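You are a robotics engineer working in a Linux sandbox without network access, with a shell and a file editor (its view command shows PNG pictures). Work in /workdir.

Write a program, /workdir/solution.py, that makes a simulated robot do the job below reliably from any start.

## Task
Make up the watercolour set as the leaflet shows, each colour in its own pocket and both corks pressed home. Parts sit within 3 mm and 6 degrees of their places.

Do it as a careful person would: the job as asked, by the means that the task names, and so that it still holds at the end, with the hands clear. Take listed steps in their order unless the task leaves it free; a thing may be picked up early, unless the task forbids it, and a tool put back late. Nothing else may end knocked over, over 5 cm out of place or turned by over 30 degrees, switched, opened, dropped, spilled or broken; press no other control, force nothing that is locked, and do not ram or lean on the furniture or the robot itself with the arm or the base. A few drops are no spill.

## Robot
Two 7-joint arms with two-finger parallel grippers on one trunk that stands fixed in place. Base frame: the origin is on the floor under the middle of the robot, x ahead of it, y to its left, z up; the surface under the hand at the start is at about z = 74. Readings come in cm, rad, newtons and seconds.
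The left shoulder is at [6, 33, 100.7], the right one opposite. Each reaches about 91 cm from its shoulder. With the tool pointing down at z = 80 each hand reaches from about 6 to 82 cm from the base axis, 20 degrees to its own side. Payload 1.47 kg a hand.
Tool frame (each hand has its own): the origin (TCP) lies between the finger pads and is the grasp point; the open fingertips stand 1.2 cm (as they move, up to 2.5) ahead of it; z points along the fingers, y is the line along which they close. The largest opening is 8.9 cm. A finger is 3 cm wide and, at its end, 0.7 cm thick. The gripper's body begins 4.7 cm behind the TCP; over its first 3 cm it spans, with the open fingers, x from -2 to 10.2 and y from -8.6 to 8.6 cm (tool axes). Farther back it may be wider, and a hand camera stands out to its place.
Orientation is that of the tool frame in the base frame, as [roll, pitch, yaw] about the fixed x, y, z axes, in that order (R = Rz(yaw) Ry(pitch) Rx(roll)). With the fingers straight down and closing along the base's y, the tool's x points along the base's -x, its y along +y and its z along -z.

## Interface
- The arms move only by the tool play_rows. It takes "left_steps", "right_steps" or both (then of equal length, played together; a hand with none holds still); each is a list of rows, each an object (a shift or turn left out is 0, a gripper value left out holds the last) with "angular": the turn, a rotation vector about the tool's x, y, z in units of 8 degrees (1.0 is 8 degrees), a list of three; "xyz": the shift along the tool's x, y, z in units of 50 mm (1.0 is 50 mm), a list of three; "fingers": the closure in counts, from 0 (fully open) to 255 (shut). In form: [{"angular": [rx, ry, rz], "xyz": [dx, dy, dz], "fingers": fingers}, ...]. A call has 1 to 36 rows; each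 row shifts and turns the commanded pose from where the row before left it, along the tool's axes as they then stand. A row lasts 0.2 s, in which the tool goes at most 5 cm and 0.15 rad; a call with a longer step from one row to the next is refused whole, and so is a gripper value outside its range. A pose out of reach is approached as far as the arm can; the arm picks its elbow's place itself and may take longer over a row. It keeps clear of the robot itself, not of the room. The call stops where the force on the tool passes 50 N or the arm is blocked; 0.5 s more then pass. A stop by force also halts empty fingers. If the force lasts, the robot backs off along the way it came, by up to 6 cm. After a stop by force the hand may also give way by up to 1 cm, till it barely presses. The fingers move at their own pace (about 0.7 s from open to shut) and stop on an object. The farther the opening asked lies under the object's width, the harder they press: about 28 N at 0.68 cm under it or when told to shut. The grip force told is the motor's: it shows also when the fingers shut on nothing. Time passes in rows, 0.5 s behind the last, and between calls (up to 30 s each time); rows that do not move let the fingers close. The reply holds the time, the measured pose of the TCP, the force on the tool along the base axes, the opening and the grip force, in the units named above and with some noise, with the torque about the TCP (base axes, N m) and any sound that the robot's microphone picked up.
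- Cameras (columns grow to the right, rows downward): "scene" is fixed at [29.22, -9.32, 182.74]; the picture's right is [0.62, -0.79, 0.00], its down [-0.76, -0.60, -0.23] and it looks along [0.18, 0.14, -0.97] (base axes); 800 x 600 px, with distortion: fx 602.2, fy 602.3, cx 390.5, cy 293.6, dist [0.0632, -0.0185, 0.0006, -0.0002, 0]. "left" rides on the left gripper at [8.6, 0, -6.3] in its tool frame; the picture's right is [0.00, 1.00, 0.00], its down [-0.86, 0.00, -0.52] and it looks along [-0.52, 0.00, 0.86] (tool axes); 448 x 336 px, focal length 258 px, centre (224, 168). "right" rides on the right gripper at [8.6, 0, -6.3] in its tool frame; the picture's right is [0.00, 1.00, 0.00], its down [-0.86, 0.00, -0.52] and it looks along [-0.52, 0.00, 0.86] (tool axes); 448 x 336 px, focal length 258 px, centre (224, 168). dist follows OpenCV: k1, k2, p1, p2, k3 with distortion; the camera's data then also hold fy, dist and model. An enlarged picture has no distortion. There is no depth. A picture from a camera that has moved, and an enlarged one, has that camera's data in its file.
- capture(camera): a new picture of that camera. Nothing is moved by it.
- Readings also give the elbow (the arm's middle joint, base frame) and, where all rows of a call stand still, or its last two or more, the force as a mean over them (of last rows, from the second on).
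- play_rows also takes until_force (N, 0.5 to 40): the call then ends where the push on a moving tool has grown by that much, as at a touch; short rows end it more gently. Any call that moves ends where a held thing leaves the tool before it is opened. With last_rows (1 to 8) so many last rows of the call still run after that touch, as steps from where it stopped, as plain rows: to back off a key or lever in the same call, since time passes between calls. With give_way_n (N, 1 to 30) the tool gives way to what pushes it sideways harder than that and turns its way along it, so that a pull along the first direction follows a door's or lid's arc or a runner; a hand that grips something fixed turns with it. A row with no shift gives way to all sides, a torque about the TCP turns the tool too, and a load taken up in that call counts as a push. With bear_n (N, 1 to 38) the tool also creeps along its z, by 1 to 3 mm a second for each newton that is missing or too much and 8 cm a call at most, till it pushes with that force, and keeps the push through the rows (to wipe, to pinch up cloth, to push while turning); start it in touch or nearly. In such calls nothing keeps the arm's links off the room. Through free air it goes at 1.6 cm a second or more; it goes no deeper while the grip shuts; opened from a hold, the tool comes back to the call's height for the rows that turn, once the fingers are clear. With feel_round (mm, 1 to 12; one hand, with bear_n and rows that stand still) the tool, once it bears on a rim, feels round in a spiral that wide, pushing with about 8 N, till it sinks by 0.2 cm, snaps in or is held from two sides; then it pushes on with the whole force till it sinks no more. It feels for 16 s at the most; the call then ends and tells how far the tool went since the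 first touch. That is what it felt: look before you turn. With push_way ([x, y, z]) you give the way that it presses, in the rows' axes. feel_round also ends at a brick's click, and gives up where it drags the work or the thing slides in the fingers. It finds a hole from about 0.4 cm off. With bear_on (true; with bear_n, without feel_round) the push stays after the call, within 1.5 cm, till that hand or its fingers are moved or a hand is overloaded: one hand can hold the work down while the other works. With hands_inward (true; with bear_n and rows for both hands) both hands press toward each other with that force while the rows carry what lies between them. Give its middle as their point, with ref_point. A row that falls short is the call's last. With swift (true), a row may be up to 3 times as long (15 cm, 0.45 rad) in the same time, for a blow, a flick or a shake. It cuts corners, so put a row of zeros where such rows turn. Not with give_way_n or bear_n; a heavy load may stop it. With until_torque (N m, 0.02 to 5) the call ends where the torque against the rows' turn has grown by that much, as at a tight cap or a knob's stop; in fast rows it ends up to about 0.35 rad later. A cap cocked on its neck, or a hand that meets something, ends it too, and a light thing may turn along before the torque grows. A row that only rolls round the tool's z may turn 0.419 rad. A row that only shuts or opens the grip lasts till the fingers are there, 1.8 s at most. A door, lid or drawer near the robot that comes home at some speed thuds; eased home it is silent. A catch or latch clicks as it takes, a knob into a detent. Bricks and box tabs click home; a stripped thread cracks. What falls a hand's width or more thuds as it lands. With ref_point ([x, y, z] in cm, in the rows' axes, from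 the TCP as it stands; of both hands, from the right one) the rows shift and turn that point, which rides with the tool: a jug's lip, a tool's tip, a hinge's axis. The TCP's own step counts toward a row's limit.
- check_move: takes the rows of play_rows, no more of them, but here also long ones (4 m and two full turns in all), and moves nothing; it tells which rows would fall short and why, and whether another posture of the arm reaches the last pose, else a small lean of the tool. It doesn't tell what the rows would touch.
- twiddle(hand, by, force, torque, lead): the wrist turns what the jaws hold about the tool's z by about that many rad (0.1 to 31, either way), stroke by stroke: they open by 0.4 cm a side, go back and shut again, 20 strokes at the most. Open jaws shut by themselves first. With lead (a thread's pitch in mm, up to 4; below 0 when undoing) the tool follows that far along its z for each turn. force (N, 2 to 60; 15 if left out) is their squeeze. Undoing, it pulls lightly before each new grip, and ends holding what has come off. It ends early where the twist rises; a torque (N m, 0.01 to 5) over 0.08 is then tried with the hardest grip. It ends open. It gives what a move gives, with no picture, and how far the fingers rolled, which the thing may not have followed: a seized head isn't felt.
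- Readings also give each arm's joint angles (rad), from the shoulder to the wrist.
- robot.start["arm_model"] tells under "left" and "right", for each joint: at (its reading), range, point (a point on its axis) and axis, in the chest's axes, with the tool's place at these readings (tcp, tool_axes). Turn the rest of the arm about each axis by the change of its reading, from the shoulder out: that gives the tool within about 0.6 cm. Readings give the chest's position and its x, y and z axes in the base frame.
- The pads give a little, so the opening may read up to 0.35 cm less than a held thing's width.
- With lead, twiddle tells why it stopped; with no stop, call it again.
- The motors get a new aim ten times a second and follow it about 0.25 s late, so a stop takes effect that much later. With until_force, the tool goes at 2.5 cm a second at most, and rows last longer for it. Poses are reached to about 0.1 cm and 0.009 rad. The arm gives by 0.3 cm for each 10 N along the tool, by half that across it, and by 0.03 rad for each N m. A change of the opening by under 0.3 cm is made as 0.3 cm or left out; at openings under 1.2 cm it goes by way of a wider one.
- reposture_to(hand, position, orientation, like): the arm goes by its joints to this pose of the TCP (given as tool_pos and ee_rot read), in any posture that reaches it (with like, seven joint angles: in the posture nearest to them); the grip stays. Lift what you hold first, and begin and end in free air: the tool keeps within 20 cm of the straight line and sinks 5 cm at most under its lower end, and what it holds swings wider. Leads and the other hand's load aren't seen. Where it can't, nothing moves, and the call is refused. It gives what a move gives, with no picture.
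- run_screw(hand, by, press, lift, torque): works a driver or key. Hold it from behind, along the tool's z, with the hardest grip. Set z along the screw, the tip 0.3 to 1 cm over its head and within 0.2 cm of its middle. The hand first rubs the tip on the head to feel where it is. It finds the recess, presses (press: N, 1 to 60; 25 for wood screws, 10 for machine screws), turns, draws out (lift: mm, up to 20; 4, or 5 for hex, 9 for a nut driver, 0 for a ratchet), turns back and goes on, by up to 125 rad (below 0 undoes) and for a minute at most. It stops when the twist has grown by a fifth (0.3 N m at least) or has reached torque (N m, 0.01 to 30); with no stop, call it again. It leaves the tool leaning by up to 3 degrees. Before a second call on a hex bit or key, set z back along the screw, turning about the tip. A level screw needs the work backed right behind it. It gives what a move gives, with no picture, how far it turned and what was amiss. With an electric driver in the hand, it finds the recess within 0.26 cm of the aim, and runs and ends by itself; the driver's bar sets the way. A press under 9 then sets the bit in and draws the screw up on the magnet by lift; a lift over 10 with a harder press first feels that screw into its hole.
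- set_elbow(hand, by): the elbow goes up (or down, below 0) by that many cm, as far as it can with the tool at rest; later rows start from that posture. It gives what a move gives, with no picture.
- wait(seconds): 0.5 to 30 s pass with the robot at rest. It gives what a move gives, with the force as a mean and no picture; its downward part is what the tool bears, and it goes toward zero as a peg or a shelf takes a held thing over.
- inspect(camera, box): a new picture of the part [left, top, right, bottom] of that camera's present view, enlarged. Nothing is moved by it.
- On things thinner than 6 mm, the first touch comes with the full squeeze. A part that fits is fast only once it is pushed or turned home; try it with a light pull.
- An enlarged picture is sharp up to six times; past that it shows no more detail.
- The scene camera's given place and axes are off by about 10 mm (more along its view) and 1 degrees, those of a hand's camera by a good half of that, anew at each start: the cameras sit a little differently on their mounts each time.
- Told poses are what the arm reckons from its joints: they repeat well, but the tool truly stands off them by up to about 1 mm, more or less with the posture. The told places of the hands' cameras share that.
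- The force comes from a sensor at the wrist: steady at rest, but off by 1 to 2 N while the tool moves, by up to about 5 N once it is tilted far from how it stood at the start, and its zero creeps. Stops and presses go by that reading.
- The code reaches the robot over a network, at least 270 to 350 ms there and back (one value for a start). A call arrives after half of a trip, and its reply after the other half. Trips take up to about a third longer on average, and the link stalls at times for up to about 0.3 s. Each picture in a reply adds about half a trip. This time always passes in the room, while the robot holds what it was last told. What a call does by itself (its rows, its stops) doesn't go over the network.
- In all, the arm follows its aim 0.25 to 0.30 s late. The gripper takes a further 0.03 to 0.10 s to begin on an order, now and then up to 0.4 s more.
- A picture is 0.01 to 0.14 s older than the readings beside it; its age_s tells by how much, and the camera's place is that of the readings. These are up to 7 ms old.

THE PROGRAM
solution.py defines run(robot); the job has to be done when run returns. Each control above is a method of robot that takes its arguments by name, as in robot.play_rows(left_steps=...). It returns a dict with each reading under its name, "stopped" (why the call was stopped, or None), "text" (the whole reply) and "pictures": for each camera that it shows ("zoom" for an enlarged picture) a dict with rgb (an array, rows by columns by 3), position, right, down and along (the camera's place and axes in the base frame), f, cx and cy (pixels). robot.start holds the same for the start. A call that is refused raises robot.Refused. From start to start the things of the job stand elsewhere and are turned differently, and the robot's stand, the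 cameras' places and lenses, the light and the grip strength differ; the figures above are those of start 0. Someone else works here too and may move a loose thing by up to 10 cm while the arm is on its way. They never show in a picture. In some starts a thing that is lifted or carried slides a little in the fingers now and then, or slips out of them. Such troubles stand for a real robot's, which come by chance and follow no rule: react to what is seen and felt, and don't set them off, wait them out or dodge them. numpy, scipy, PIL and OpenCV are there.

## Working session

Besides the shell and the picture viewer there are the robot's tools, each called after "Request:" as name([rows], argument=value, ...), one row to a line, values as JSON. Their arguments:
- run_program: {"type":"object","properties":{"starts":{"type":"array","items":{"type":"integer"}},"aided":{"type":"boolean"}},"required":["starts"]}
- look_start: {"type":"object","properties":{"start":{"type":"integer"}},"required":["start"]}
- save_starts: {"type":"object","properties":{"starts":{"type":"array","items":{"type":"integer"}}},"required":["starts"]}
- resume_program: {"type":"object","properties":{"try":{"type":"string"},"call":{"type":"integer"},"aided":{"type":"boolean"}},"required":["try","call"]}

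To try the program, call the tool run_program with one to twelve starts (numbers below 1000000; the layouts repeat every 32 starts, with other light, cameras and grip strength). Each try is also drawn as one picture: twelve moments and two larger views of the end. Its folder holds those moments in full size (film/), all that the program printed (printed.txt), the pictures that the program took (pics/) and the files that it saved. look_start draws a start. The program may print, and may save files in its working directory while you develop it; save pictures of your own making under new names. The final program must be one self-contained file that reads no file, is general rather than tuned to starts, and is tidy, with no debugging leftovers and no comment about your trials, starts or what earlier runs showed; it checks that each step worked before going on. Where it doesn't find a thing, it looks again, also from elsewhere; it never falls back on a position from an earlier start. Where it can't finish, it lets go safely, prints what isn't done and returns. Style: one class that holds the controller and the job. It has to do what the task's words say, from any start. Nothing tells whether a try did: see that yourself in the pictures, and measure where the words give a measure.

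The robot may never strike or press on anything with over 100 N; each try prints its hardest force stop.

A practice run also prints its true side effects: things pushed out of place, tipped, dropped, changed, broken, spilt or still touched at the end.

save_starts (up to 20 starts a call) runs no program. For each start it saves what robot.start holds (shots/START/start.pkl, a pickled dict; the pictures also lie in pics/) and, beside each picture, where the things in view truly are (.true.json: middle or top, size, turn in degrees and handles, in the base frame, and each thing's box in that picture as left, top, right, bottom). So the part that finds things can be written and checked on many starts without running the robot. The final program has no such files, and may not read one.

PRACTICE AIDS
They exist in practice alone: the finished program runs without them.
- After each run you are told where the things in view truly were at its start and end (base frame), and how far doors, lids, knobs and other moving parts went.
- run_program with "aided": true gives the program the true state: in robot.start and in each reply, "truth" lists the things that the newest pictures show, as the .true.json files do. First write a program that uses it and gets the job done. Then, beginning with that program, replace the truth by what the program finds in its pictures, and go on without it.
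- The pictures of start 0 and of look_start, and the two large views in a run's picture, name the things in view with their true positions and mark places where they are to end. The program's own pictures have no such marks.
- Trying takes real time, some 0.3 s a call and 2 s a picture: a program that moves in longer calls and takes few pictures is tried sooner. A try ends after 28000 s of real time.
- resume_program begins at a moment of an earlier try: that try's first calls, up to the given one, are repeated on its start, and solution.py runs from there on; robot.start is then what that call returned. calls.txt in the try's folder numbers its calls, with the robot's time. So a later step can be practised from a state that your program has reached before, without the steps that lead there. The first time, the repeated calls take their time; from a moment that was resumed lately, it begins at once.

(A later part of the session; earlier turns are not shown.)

Request:
run_program(starts=[409,412,414,395,405,392,393,400,385,396,398,403])

```text
start 409: the program ran to its end; ended at 534 s after 258 calls; force stops 0; side effects: none; picture: runs/033_start409/film.png
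truly, at the start (base frame, cm): beech paint block middle [62.2, 3.9, 76.1], turned -96.0 degrees; yellow paint pan middle [57.6, 26.1, 74.9], turned -113.0 degrees; orange paint pan middle [42.8, 40.3, 74.9], turned -96.0 degrees; red paint pan middle [74.3, 5.9, 74.9], turned 85.0 degrees; pink paint pan middle [67.5, 55.6, 74.9], turned 105.0 degrees; purple paint pan middle [41.5, 12.1, 74.9], turned 168.0 degrees; blue paint pan middle [44.4, 33.8, 74.9], turned -174.0 degrees; green paint pan middle [45.9, 26.2, 74.9], turned 61.0 degrees; black paint pan middle [50.9, 50.0, 74.9], turned 123.0 degrees; teal water jar middle [76.0, -13.3, 76.0], turned -111.0 degrees; grey water jar middle [71.6, -22.2, 76.0], turned 136.0 degrees; mixing dish middle [45.3, -7.7, 74.9], turned 38.0 degrees; wash brush middle [60.6, -17.9, 80.9], turned -95.0 degrees; cork stopper middle [52.4, -30.0, 75.0], turned -139.0 degrees; cork stopper middle [62.5, -27.6, 75.0], turned 2.0 degrees; drilled brush block middle [60.6, -17.9, 75.5], turned -95.0 degrees
truly, at the end (base frame, cm): beech paint block middle [62.2, 3.9, 76.1], turned -96.0 degrees; yellow paint pan middle [66.8, 15.0, 76.7], turned -96.0 degrees; orange paint pan middle [66.4, 11.1, 76.7], turned 84.0 degrees; red paint pan middle [66.0, 7.1, 76.7], turned 84.0 degrees; pink paint pan middle [65.6, 3.1, 76.7], turned -96.0 degrees; purple paint pan middle [60.1, 15.7, 76.7], turned -96.0 degrees; blue paint pan middle [59.6, 11.7, 76.7], turned 84.0 degrees; green paint pan middle [59.2, 7.7, 76.7], turned -96.0 degrees; black paint pan middle [58.9, 3.8, 76.7], turned 84.0 degrees; teal water jar middle [65.3, -2.1, 77.8], turned -69.0 degrees; grey water jar middle [64.7, -8.0, 77.8], turned 180.0 degrees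; mixing dish middle [58.1, -2.1, 76.7], turned 51.0 degrees; wash brush middle [57.5, -8.1, 82.1], turned -85.0 degrees; cork stopper middle [65.3, -2.1, 80.0], turned -109.0 degrees; cork stopper middle [64.7, -8.0, 80.0], turned 34.0 degrees
The set is made up.

start 412: the program ran to its end; ended at 529 s after 271 calls; force stops 0; side effects: none; picture: runs/033_start412/film.png
truly, at the start (base frame, cm): beech paint block middle [60.0, -1.4, 76.1], turned -87.0 degrees; yellow paint pan middle [78.4, 14.1, 74.9], turned 171.0 degrees; orange paint pan middle [61.2, 38.8, 74.9], turned 146.0 degrees; red paint pan middle [47.4, 20.4, 74.9], turned -69.0 degrees; pink paint pan middle [48.2, 50.5, 74.9], turned 125.0 degrees; purple paint pan middle [71.8, -5.1, 74.9], turned -126.0 degrees; blue paint pan middle [53.4, 39.2, 74.9], turned 74.0 degrees; green paint pan middle [41.4, 21.1, 74.9], turned 4.0 degrees; black paint pan middle [61.5, 17.8, 74.9], turned -130.0 degrees; teal water jar middle [67.1, -27.1, 76.0], turned -156.0 degrees; grey water jar middle [42.6, 2.5, 76.0], turned 119.0 degrees; mixing dish middle [46.4, -5.8, 74.9], turned 44.0 degrees; wash brush middle [73.7, -16.5, 80.9], turned -60.0 degrees; cork stopper middle [41.7, -34.7, 75.0], turned 43.0 degrees; cork stopper middle [65.2, -36.9, 75.0], turned 170.0 degrees; drilled brush block middle [73.7, -16.5, 75.5], turned -60.0 degrees
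truly, at the end (base frame, cm): beech paint block middle [60.0, -1.4, 76.1], turned -87.0 degrees; yellow paint pan middle [62.9, 10.4, 76.7], turned 93.0 degrees; orange paint pan middle [63.1, 6.3, 76.7], turned 92.0 degrees; red paint pan middle [63.3, 2.4, 76.7], turned -87.0 degrees; pink paint pan middle [63.5, -1.7, 76.7], turned 93.0 degrees; purple paint pan middle [56.0, 10.0, 76.7], turned -87.0 degrees; blue paint pan middle [56.3, 6.0, 76.7], turned -87.0 degrees; green paint pan middle [56.5, 2.0, 76.7], turned -88.0 degrees; black paint pan middle [56.7, -2.0, 76.7], turned 93.0 degrees; teal water jar middle [63.9, -6.8, 77.8], turned -111.0 degrees; grey water jar middle [64.2, -12.8, 77.8], turned 125.0 degrees; mixing dish middle [56.8, -8.0, 77.0], turned 67.0 degrees; wash brush middle [57.1, -14.0, 82.1], turned -53.0 degrees; cork stopper middle [64.2, -12.8, 80.0], turned 51.0 degrees; cork stopper middle [63.9, -6.8, 80.0], turned -162.0 degrees
The set is made up.

start 414: the program ran to its end; ended at 589 s after 285 calls; force stops 0; side effects: none; picture: runs/033_start414/film.png
truly, at the start (base frame, cm): beech paint block middle [67.7, -9.8, 76.1], turned -93.0 degrees; yellow paint pan middle [53.2, -7.0, 74.9], turned -44.0 degrees; orange paint pan middle [62.4, 9.6, 74.9], turned -108.0 degrees; red paint pan middle [67.8, 30.0, 74.9], turned -151.0 degrees; pink paint pan middle [62.4, 15.5, 74.9], turned -94.0 degrees; purple paint pan middle [53.9, -14.9, 74.9], turned 154.0 degrees; blue paint pan middle [45.4, -13.5, 74.9], turned -1.0 degrees; green paint pan middle [77.2, 36.3, 74.9], turned 141.0 degrees; black paint pan middle [59.7, 29.2, 74.9], turned -93.0 degrees; teal water jar middle [81.9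, -27.5, 76.0], turned -170.0 degrees; grey water jar middle [53.5, -24.4, 76.0], turned -17.0 degrees; mixing dish middle [72.5, -59.3, 74.9], turned 86.0 degrees; wash brush middle [61.6, -33.5, 80.9], turned -53.0 degrees; cork stopper middle [79.0, -16.6, 75.0], turned -168.0 degrees; cork stopper middle [52.2, -36.8, 75.0], turned -164.0 degrees; drilled brush block middle [61.6, -33.5, 75.5], turned -53.0 degrees
truly, at the end (base frame, cm): beech paint block middle [67.7, -9.8, 76.1], turned -93.0 degrees; yellow paint pan middle [71.8, 1.6, 76.7], turned -93.0 degrees; orange paint pan middle [71.5, -2.4, 76.7], turned -93.0 degrees; red paint pan middle [71.3, -6.4, 76.7], turned -93.0 degrees; pink paint pan middle [71.0, -10.4, 76.7], turned -93.0 degrees; purple paint pan middle [64.9, 1.9, 76.7], turned 87.0 degrees; blue paint pan middle [64.8, -2.0, 76.7], turned 87.0 degrees; green paint pan middle [64.6, -6.0, 76.7], turned 87.0 degrees; black paint pan middle [64.3, -10.1, 76.7], turned -93.0 degrees; teal water jar middle [71.1, -15.6, 77.8], turned -173.0 degrees; grey water jar middle [70.7, -21.5, 77.8], turned 28.0 degrees; mixing dish middle [63.8, -16.0, 76.7], turned 154.0 degrees; wash brush middle [63.5, -22.0, 82.1], turned -42.0 degrees; cork stopper middle [70.7, -21.5, 80.0], turned -173.0 degrees; cork stopper middle [71.1, -15.6, 80.0], turned -140.0 degrees; drilled brush block middle [61.6, -33.5, 75.5], turned -53.0 degrees
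The set is made up.

start 395: the program ran to its end; ended at 647 s after 315 calls; force stops 0; side effects: none; picture: runs/033_start395/film.png
truly, at the start (base frame, cm): beech paint block middle [67.7, -6.5, 76.1], turned -94.0 degrees; yellow paint pan middle [65.1, 39.4, 74.9], turned -82.0 degrees; orange paint pan middle [69.5, 31.6, 74.9], turned -116.0 degrees; red paint pan middle [55.9, -17.8, 74.9], turned -109.0 degrees; pink paint pan middle [61.5, 19.0, 74.9], turned -65.0 degrees; purple paint pan middle [61.3, 32.3, 74.9], turned 161.0 degrees; blue paint pan middle [64.6, 12.1, 74.9], turned 81.0 degrees; green paint pan middle [54.0, 9.7, 74.9], turned 30.0 degrees; black paint pan middle [58.5, 43.8, 74.9], turned -57.0 degrees; teal water jar middle [58.9, -36.4, 76.0], turned 93.0 degrees; grey water jar middle [55.0, -6.3, 76.0], turned -16.0 degrees; mixing dish middle [56.3, -47.2, 74.9], turned -159.0 degrees; wash brush middle [78.2, -33.1, 80.9], turned -104.0 degrees; cork stopper middle [48.2, 7.5, 75.0], turned 163.0 degrees; cork stopper middle [83.0, -16.6, 75.0], turned 151.0 degrees
truly, at the end (base frame, cm): beech paint block middle [67.8, -6.5, 76.1], turned -94.0 degrees; yellow paint pan middle [71.9, 4.8, 76.7], turned -94.0 degrees; orange paint pan middle [71.7, 0.8, 76.7], turned -93.0 degrees; red paint pan middle [71.4, -3.1, 76.7], turned -94.0 degrees; pink paint pan middle [71.1, -7.1, 76.7], turned -94.0 degrees; purple paint pan middle [65.1, 5.3, 76.7], turned 86.0 degrees; blue paint pan middle [64.9, 1.2, 76.7], turned 86.0 degrees; green paint pan middle [64.7, -2.7, 76.7], turned -94.0 degrees; black paint pan middle [64.4, -6.7, 76.7], turned -94.0 degrees; teal water jar middle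 [71.1, -12.3, 77.8], turned 145.0 degrees; grey water jar middle [70.7, -18.3, 77.8], turned -2.0 degrees; mixing dish middle [63.8, -12.7, 76.7], turned -94.0 degrees; wash brush middle [63.4, -18.6, 82.1], turned -90.0 degrees; cork stopper middle [71.1, -12.3, 80.0], turned 137.0 degrees; cork stopper middle [70.7, -18.3, 80.0], turned 151.0 degrees
The set is made up.

start 405: the program ran to its end; ended at 591 s after 287 calls; force stops 0; side effects: none; picture: runs/033_start405/film.png
truly, at the start (base frame, cm): beech paint block middle [68.6, -10.9, 76.1], turned -87.0 degrees; yellow paint pan middle [54.9, -5.1, 74.9], turned -122.0 degrees; orange paint pan middle [78.5, 21.3, 74.9], turned -63.0 degrees; red paint pan middle [61.8, 9.8, 74.9], turned 120.0 degrees; pink paint pan middle [52.3, 37.0, 74.9], turned -80.0 degrees; purple paint pan middle [47.4, 22.1, 74.9], turned -41.0 degrees; blue paint pan middle [65.4, 28.7, 74.9], turned 83.0 degrees; green paint pan middle [82.2, 3.2, 74.9], turned 105.0 degrees; black paint pan middle [48.5, 27.9, 74.9], turned -117.0 degrees; teal water jar middle [63.3, -33.7, 76.0], turned -87.0 degrees; grey water jar middle [66.5, -48.0, 76.0], turned 167.0 degrees; mixing dish middle [55.9, -12.3, 74.9], turned 16.0 degrees; wash brush middle [74.9, -37.7, 80.9], turned -120.0 degrees; cork stopper middle [62.0, -39.1, 75.0], turned -93.0 degrees; cork stopper middle [50.6, -19.5, 75.0], turned 153.0 degrees
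truly, at the end (base frame, cm): beech paint block middle [68.7, -10.9, 76.1], turned -87.0 degrees; yellow paint pan middle [71.5, 0.8, 76.7], turned -87.0 degrees; orange paint pan middle [71.7, -3.1, 76.7], turned -87.0 degrees; red paint pan middle [71.9, -7.2, 76.7], turned 93.0 degrees; pink paint pan middle [72.1, -11.2, 76.7], turned -87.0 degrees; purple paint pan middle [64.8, 0.5, 76.7], turned -87.0 degrees; blue paint pan middle [64.9, -3.5, 76.7], turned -88.0 degrees; green paint pan middle [65.1, -7.5, 76.7], turned 93.0 degrees; black paint pan middle [65.3, -11.5, 76.7], turned -87.0 degrees; teal water jar middle [72.6, -16.3, 77.8], turned -118.0 degrees; grey water jar middle [72.9, -22.3, 77.8], turned -126.0 degrees; mixing dish middle [65.5, -17.5, 76.7], turned 52.0 degrees; wash brush middle [65.7, -23.4, 82.1], turned -107.0 degrees; cork stopper middle [72.6, -16.3, 80.0], turned -72.0 degrees; cork stopper middle [72.9, -22.3, 80.0], turned 145.0 degrees; drilled brush block middle [74.9, -37.7, 75.5], turned -120.0 degrees
The set is made up.

start 392: the program ran to its end; ended at 658 s after 299 calls; force stops 0; side effects: none; picture: runs/033_start392/film.png
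truly, at the start (base frame, cm): beech paint block middle [59.7, -1.7, 76.1], turned -178.0 degrees; yellow paint pan middle [43.3, 12.2, 74.9], turned 52.0 degrees; orange paint pan middle [45.3, 24.2, 74.9], turned -59.0 degrees; red paint pan middle [64.3, 13.2, 74.9], turned -25.0 degrees; pink paint pan middle [48.9, 55.1, 74.9], turned 73.0 degrees; purple paint pan middle [54.5, 26.1, 74.9], turned -138.0 degrees; blue paint pan middle [50.2, 15.4, 74.9], turned 85.0 degrees; green paint pan middle [59.5, 49.9, 74.9], turned -115.0 degrees; black paint pan middle [60.4, 26.9, 74.9], turned -87.0 degrees; teal water jar middle [57.5, -35.6, 76.0], turned -123.0 degrees; grey water jar middle [90.8, -11.6, 76.0], turned 26.0 degrees; mixing dish middle [53.9, -25.0, 74.9], turned -26.0 degrees; wash brush middle [66.8, -15.6, 80.9], turned -66.0 degrees; cork stopper middle [67.4, -29.3, 75.0], turned -114.0 degrees; cork stopper middle [43.1, -19.4, 75.0], turned -108.0 degrees; drilled brush block middle [66.8, -15.6, 75.5], turned -66.0 degrees
truly, at the end (base frame, cm): beech paint block middle [59.7, -1.7, 76.1], turned -178.0 degrees; yellow paint pan middle [71.4, -4.6, 76.7], turned 2.0 degrees; orange paint pan middle [67.5, -4.7, 76.7], turned -177.0 degrees; red paint pan middle [63.4, -4.9, 76.7], turned 2.0 degrees; pink paint pan middle [59.5, -5.1, 76.7], turned 2.0 degrees; purple paint pan middle [71.1, 2.2, 76.7], turned -177.0 degrees; blue paint pan middle [67.2, 2.0, 76.7], turned -178.0 degrees; green paint pan middle [63.2, 1.8, 76.7], turned -178.0 degrees; black paint pan middle [59.2, 1.7, 76.7], turned 3.0 degrees; teal water jar middle [54.3, -5.5, 77.8], turned -90.0 degrees; grey water jar middle [48.3, -5.7, 77.8], turned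 9.0 degrees; mixing dish middle [53.2, 1.7, 76.7], turned 16.0 degrees; wash brush middle [47.2, 1.4, 82.1], turned -42.0 degrees; cork stopper middle [54.3, -5.5, 80.0], turned -86.0 degrees; cork stopper middle [48.3, -5.7, 80.0], turned -95.0 degrees
The set is made up.

start 393: the program ran to its end; ended at 642 s after 290 calls; force stops 0; side effects: none; picture: runs/033_start393/film.png
truly, at the start (base frame, cm): beech paint block middle [68.0, 2.8, 76.1], turned 88.0 degrees; yellow paint pan middle [55.9, -2.1, 74.9], turned 8.0 degrees; orange paint pan middle [39.2, 5.7, 74.9], turned -107.0 degrees; red paint pan middle [60.0, 34.2, 74.9], turned -78.0 degrees; pink paint pan middle [45.4, 34.8, 74.9], turned -98.0 degrees; purple paint pan middle [54.3, 3.6, 74.9], turned -71.0 degrees; blue paint pan middle [46.4, 24.7, 74.9], turned -152.0 degrees; green paint pan middle [45.4, 10.9, 74.9], turned -94.0 degrees; black paint pan middle [47.1, 42.8, 74.9], turned 14.0 degrees; teal water jar middle [56.7, -38.7, 76.0], turned -132.0 degrees; grey water jar middle [43.2, -48.7, 76.0], turned -99.0 degrees; mixing dish middle [60.3, -24.2, 74.9], turned -20.0 degrees; wash brush middle [72.8, -25.2, 80.9], turned -120.0 degrees; cork stopper middle [51.4, -11.9, 75.0], turned -150.0 degrees; cork stopper middle [40.1, -12.7, 75.0], turned 85.0 degrees; drilled brush block middle [72.8, -25.2, 75.5], turned -120.0 degrees
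truly, at the end (base frame, cm): beech paint block middle [68.0, 2.8, 76.1], turned 88.0 degrees; yellow paint pan middle [64.2, -8.6, 76.7], turned -92.0 degrees; orange paint pan middle [64.4, -4.7, 76.7], turned -92.0 degrees; red paint pan middle [64.5, -0.7, 76.7], turned -92.0 degrees; pink paint pan middle [64.6, 3.3, 76.7], turned 88.0 degrees; purple paint pan middle [71.0, -8.8, 76.7], turned -92.0 degrees; blue paint pan middle [71.2, -4.9, 76.7], turned -92.0 degrees; green paint pan middle [71.2, -0.9, 76.7], turned -92.0 degrees; black paint pan middle [71.5, 3.1, 76.7], turned -92.0 degrees; teal water jar middle [64.6, 8.5, 77.8], turned -75.0 degrees; grey water jar middle [64.9, 14.5, 77.8], turned -22.0 degrees; mixing dish middle [71.9, 9.1, 76.7], turned 22.0 degrees; wash brush middle [72.0, 15.1, 82.1], turned -90.0 degrees; cork stopper middle [64.6, 8.5, 80.0], turned -139.0 degrees; cork stopper middle [64.9, 14.5, 80.0], turned 134.0 degrees
The set is made up.

start 400: the program ran to its end; ended at 538 s after 270 calls; force stops 0; side effects: none; picture: runs/033_start400/film.png
truly, at the start (base frame, cm): beech paint block middle [63.3, -10.3, 76.1], turned 88.0 degrees; yellow paint pan middle [43.7, 17.5, 74.9], turned -49.0 degrees; orange paint pan middle [62.0, 10.3, 74.9], turned -53.0 degrees; red paint pan middle [54.9, 14.0, 74.9], turned 145.0 degrees; pink paint pan middle [71.1, 11.5, 74.9], turned 39.0 degrees; purple paint pan middle [47.6, -14.3, 74.9], turned 120.0 degrees; blue paint pan middle [54.8, 24.4, 74.9], turned -145.0 degrees; green paint pan middle [47.3, 2.0, 74.9], turned 152.0 degrees; black paint pan middle [72.1, 19.1, 74.9], turned 1.0 degrees; teal water jar middle [53.4, -45.8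, 76.0], turned -10.0 degrees; grey water jar middle [55.5, -34.5, 76.0], turned -106.0 degrees; mixing dish middle [47.9, -23.6, 74.9], turned -162.0 degrees; wash brush middle [77.8, -35.4, 80.9], turned -71.0 degrees; cork stopper middle [62.4, -29.6, 75.0], turned -79.0 degrees; cork stopper middle [62.2, -47.1, 75.0], turned -36.0 degrees; drilled brush block middle [77.8, -35.4, 75.5], turned -71.0 degrees
truly, at the end (base frame, cm): beech paint block middle [63.4, -10.3, 76.1], turned 88.0 degrees; yellow paint pan middle [59.6, -21.8, 76.7], turned -92.0 degrees; orange paint pan middle [59.8, -17.9, 76.7], turned -91.0 degrees; red paint pan middle [59.9, -13.8, 76.7], turned -92.0 degrees; pink paint pan middle [60.0, -9.8, 76.7], turned -91.0 degrees; purple paint pan middle [66.5, -22.0, 76.7], turned 88.0 degrees; blue paint pan middle [66.6, -18.1, 76.7], turned -92.0 degrees; green paint pan middle [66.7, -14.0, 76.7], turned -91.0 degrees; black paint pan middle [66.7, -10.0, 76.7], turned -92.0 degrees; grey water jar middle [60.1, 1.4, 77.8], turned -57.0 degrees; mixing dish middle [67.2, -4.0, 76.7], turned -119.0 degrees; wash brush middle [67.3, 2.0, 82.1], turned -35.0 degrees; cork stopper middle [60.1, 1.4, 80.0], turned -95.0 degrees
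The set is made up.

start 385: the program ran to its end; ended at 573 s after 278 calls; force stops 0; side effects: none; picture: runs/033_start385/film.png
truly, at the start (base frame, cm): beech paint block middle [72.3, 24.3, 76.1], turned -93.0 degrees; yellow paint pan middle [47.3, 49.2, 74.9], turned 24.0 degrees; orange paint pan middle [42.8, 18.5, 74.9], turned -174.0 degrees; red paint pan middle [57.8, 18.1, 74.9], turned 149.0 degrees; pink paint pan middle [48.0, 38.8, 74.9], turned 112.0 degrees; purple paint pan middle [42.8, -11.3, 74.9], turned -71.0 degrees; blue paint pan middle [44.0, 8.3, 74.9], turned -109.0 degrees; green paint pan middle [41.5, 28.0, 74.9], turned 30.0 degrees; black paint pan middle [49.8, 27.5, 74.9], turned 41.0 degrees; teal water jar middle [50.1, -16.6, 76.0], turned -173.0 degrees; grey water jar middle [71.6, -15.9, 76.0], turned -44.0 degrees; mixing dish middle [48.1, -27.1, 74.9], turned -83.0 degrees; wash brush middle [60.3, -24.3, 80.9], turned -88.0 degrees; cork stopper middle [52.3, 7.4, 75.0], turned -126.0 degrees; cork stopper middle [56.5, -6.8, 75.0], turned -53.0 degrees; drilled brush block middle [60.3, -24.3, 75.5], turned -88.0 degrees
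truly, at the end (base frame, cm): beech paint block middle [72.3, 24.3, 76.1], turned -93.0 degrees; yellow paint pan middle [76.3, 35.6, 76.7], turned -93.0 degrees; orange paint pan middle [76.2, 31.6, 76.7], turned -93.0 degrees; red paint pan middle [76.0, 27.6, 76.7], turned 87.0 degrees; pink paint pan middle [75.7, 23.7, 76.7], turned 87.0 degrees; purple paint pan middle [69.6, 36.0, 76.7], turned -93.0 degrees; blue paint pan middle [69.4, 32.1, 76.7], turned 87.0 degrees; green paint pan middle [69.2, 28.0, 76.7], turned -93.0 degrees; black paint pan middle [69.0, 24.0, 76.7], turned -93.0 degrees; teal water jar middle [75.7, 18.5, 77.8], turned -122.0 degrees; grey water jar middle [75.3, 12.5, 77.8], turned 21.0 degrees; mixing dish middle [68.4, 18.1, 76.7], turned -57.0 degrees; wash brush middle [68.1, 12.0, 82.1], turned -60.0 degrees; cork stopper middle [75.3, 12.5, 80.0], turned -95.0 degrees; cork stopper middle [75.7, 18.5, 80.0], turned -24.0 degrees; drilled brush block middle [60.4, -24.3, 75.5], turned -88.0 degrees
The set is made up.

start 396: the program ran to its end; ended at 547 s after 276 calls; force stops 0; side effects: none; picture: runs/033_start396/film.png
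truly, at the start (base frame, cm): beech paint block middle [56.3, -17.7, 76.1], turned -88.0 degrees; yellow paint pan middle [67.8, 5.8, 74.9], turned 129.0 degrees; orange paint pan middle [53.7, 3.8, 74.9], turned -84.0 degrees; red paint pan middle [38.1, 5.9, 74.9], turned -125.0 degrees; pink paint pan middle [38.8, -9.4, 74.9], turned -113.0 degrees; purple paint pan middle [43.4, -15.9, 74.9], turned -176.0 degrees; blue paint pan middle [65.3, 15.5, 74.9], turned 50.0 degrees; green paint pan middle [43.1, 21.7, 74.9], turned 106.0 degrees; black paint pan middle [36.9, 17.2, 74.9], turned -175.0 degrees; teal water jar middle [70.2, -27.0, 76.0], turned 67.0 degrees; grey water jar middle [43.7, -34.9, 76.0], turned -105.0 degrees; mixing dish middle [55.9, -54.0, 74.9], turned 87.0 degrees; wash brush middle [59.1, -41.9, 80.9], turned -91.0 degrees; cork stopper middle [43.8, -22.7, 75.0], turned -169.0 degrees; cork stopper middle [46.0, -45.8, 75.0], turned -164.0 degrees; drilled brush block middle [59.1, -41.9, 75.5], turned -91.0 degrees
truly, at the end (base frame, cm): beech paint block middle [56.4, -17.7, 76.1], turned -88.0 degrees; yellow paint pan middle [59.4, -5.9, 76.7], turned 92.0 degrees; orange paint pan middle [59.5, -9.9, 76.7], turned -88.0 degrees; red paint pan middle [59.7, -14.0, 76.7], turned -88.0 degrees; pink paint pan middle [59.8, -18.0, 76.7], turned -88.0 degrees; purple paint pan middle [52.7, -6.2, 76.7], turned -88.0 degrees; blue paint pan middle [52.7, -10.2, 76.7], turned -89.0 degrees; green paint pan middle [52.9, -14.2, 76.7], turned 92.0 degrees; black paint pan middle [53.0, -18.2, 76.7], turned 92.0 degrees; teal water jar middle [60.2, -23.1, 77.8], turned 57.0 degrees; grey water jar middle [60.4, -29.1, 77.8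], turned -54.0 degrees; mixing dish middle [52.9, -24.1, 76.7], turned 165.0 degrees; wash brush middle [53.1, -30.1, 82.1], turned -77.0 degrees; cork stopper middle [60.2, -23.1, 80.0], turned -174.0 degrees; cork stopper middle [60.3, -29.1, 80.0], turned -143.0 degrees; drilled brush block middle [59.1, -41.9, 75.5], turned -91.0 degrees
The set is made up.

start 398: the program ran to its end; ended at 578 s after 281 calls; force stops 0; side effects: none; picture: runs/033_start398/film.png
truly, at the start (base frame, cm): beech paint block middle [52.7, -20.3, 76.1], turned 7.0 degrees; yellow paint pan middle [50.9, 14.4, 74.9], turned -74.0 degrees; orange paint pan middle [63.6, 1.5, 74.9], turned -11.0 degrees; red paint pan middle [44.2, 30.1, 74.9], turned -41.0 degrees; pink paint pan middle [40.1, -7.4, 74.9], turned 125.0 degrees; purple paint pan middle [55.2, 3.2, 74.9], turned -56.0 degrees; blue paint pan middle [43.7, 3.8, 74.9], turned 117.0 degrees; green paint pan middle [66.9, 8.9, 74.9], turned 4.0 degrees; black paint pan middle [61.7, 11.6, 74.9], turned -29.0 degrees; teal water jar middle [58.7, -44.5, 76.0], turned 85.0 degrees; grey water jar middle [49.6, -56.3, 76.0], turned 121.0 degrees; mixing dish middle [49.1, -41.4, 74.9], turned -42.0 degrees; wash brush middle [65.3, -36.4, 80.9], turned -66.0 degrees; cork stopper middle [69.7, -53.4, 75.0], turned 134.0 degrees; cork stopper middle [41.6, -35.2, 75.0], turned -46.0 degrees; drilled brush block middle [65.3, -36.4, 75.5], turned -66.0 degrees
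truly, at the end (base frame, cm): beech paint block middle [52.7, -20.3, 76.1], turned 7.0 degrees; yellow paint pan middle [40.9, -18.3, 76.7], turned -173.0 degrees; orange paint pan middle [44.8, -17.8, 76.7], turned 7.0 degrees; red paint pan middle [48.8, -17.4, 76.7], turned 7.0 degrees; pink paint pan middle [52.8, -16.9, 76.7], turned -173.0 degrees; purple paint pan middle [41.7, -25.1, 76.7], turned -173.0 degrees; blue paint pan middle [45.6, -24.6, 76.7], turned -173.0 degrees; green paint pan middle [49.6, -24.2, 76.7], turned 7.0 degrees; black paint pan middle [53.6, -23.7, 76.7], turned 7.0 degrees; teal water jar middle [57.9, -16.1, 77.8], turned 115.0 degrees; grey water jar middle [63.9, -15.4, 77.8], turned 161.0 degrees; mixing dish middle [59.5, -23.2, 76.7], turned -66.0 degrees; wash brush middle [65.5, -22.4, 82.1], turned -53.0 degrees; cork stopper middle [57.9, -16.1, 80.0], turned 170.0 degrees; cork stopper middle [63.9, -15.4, 80.0], turned -26.0 degrees; drilled brush block middle [65.3, -36.4, 75.5], turned -66.0 degrees
The set is made up.

start 403: the program ran to its end; ended at 611 s after 313 calls; force stops 0; side effects: none; picture: runs/033_start403/film.png
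truly, at the start (base frame, cm): beech paint block middle [54.0, -5.2, 76.1], turned -168.0 degrees; yellow paint pan middle [70.1, 26.7, 74.9], turned -35.0 degrees; orange paint pan middle [58.2, 38.2, 74.9], turned -22.0 degrees; red paint pan middle [43.6, 12.0, 74.9], turned 56.0 degrees; pink paint pan middle [49.7, 21.2, 74.9], turned -117.0 degrees; purple paint pan middle [38.9, 28.4, 74.9], turned 82.0 degrees; blue paint pan middle [46.5, 36.5, 74.9], turned -124.0 degrees; green paint pan middle [68.8, 9.2, 74.9], turned -110.0 degrees; black paint pan middle [59.9, 12.5, 74.9], turned -49.0 degrees; teal water jar middle [75.5, -15.5, 76.0], turned 107.0 degrees; grey water jar middle [57.0, -46.9, 76.0], turned 30.0 degrees; mixing dish middle [38.5, -21.9, 74.9], turned -147.0 degrees; wash brush middle [58.6, -28.1, 80.9], turned -59.0 degrees; cork stopper middle [49.9, -22.4, 75.0], turned 6.0 degrees; cork stopper middle [35.8, -34.6, 75.0], turned 82.0 degrees; drilled brush block middle [58.6, -28.1, 75.5], turned -59.0 degrees
truly, at the end (base frame, cm): beech paint block middle [54.0, -5.2, 76.1], turned -168.0 degrees; yellow paint pan middle [66.1, -6.1, 76.7], turned 12.0 degrees; orange paint pan middle [62.2, -7.0, 76.7], turned 12.0 degrees; red paint pan middle [58.3, -7.7, 76.7], turned 12.0 degrees; pink paint pan middle [54.4, -8.6, 76.7], turned -168.0 degrees; purple paint pan middle [64.6, 0.5, 76.7], turned 12.0 degrees; blue paint pan middle [60.8, -0.3, 76.7], turned -168.0 degrees; green paint pan middle [56.8, -1.1, 76.7], turned 12.0 degrees; black paint pan middle [52.9, -1.9, 76.7], turned 12.0 degrees; teal water jar middle [49.3, -9.9, 77.8], turned 96.0 degrees; grey water jar middle [43.5, -11.1, 77.8], turned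 75.0 degrees; mixing dish middle [47.0, -3.0, 76.7], turned -100.0 degrees; wash brush middle [41.2, -4.3, 82.1], turned -25.0 degrees; cork stopper middle [49.3, -9.9, 80.0], turned 20.0 degrees; cork stopper middle [43.5, -11.1, 80.0], turned 116.0 degrees; drilled brush block middle [58.6, -28.1, 75.5], turned -59.0 degrees
The set is made up.
```

```bash
cd /workdir && ls src && wc -l src/* && md5sum solution.py && ls runs | tail -15 && ls runs/033_start412 runs/033_start412/pics | head -120 && cat runs/033_start412/printed.txt | tail -30
```

```text
10_head.py
20_init.py
30_geom.py
40_motion.py
50_vision.py
60_find.py
70_plan.py
75_fallen.py
80_job.py
90_run.py
    88 src/10_head.py
    26 src/20_init.py
   133 src/30_geom.py
   196 src/40_motion.py
   171 src/50_vision.py
   277 src/60_find.py
   190 src/70_plan.py
   267 src/75_fallen.py
   540 src/80_job.py
     4 src/90_run.py
  1892 total
4c8e53c6b75e5e515eeda3092c7bd863  solution.py
032_start319
032_start323
032_start331
033_start385
033_start392
033_start393
033_start395
033_start396
033_start398
033_start400
033_start403
033_start405
033_start409
033_start412
033_start414
runs/033_start412:
calls.txt
film
film.png
pics
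printed.txt
solution.py

runs/033_start412/pics:
000_left.json
000_left.png
000_right.json
000_right.png
000_scene.json
000_scene.png
008_left.json
008_left.png
010_left.json
010_left.png
013_left.json
013_left.png
016_left.json
016_left.png
020_right.json
020_right.png
022_right.json
022_right.png
025_right.json
025_right.png
027_right.json
027_right.png
030_right.json
030_right.png
032_right.json
032_right.png
035_right.json
035_right.png
037_right.json
037_right.png
040_right.json
040_right.png
047_left.json
047_left.png
049_left.json
049_left.png
052_left.json
052_left.png
054_left.json
054_left.png
057_left.json
057_left.png
060_left.json
060_left.png
067_zoom.json
067_zoom.png
068_left.json
068_left.png
075_left.json
075_left.png
077_left.json
077_left.png
085_zoom.json
085_zoom.png
086_left.json
086_left.png
092_left.json
092_left.png
094_left.json
094_left.png
101_zoom.json
101_zoom.png
102_left.json
102_left.png
120_left.json
120_left.png
122_left.json
122_left.png
129_zoom.json
129_zoom.png
130_left.json
130_left.png
136_left.json
136_left.png
139_left.json
139_left.png
145_zoom.json
145_zoom.png
146_left.json
146_left.png
152_left.json
152_left.png
154_left.json
154_left.png
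161_zoom.json
161_zoom.png
162_left.json
162_left.png
168_left.json
168_left.png
170_left.json
170_left.png
177_zoom.json
177_zoom.png
178_left.json
178_left.png
184_left.json
184_left.png
186_left.json
186_left.png
193_zoom.json
193_zoom.png
194_left.json
194_left.png
199_left.json
199_left.png
203_right.json
203_right.png
209_zoom.json
209_zoom.png
210_right.json
The set is made up.
```

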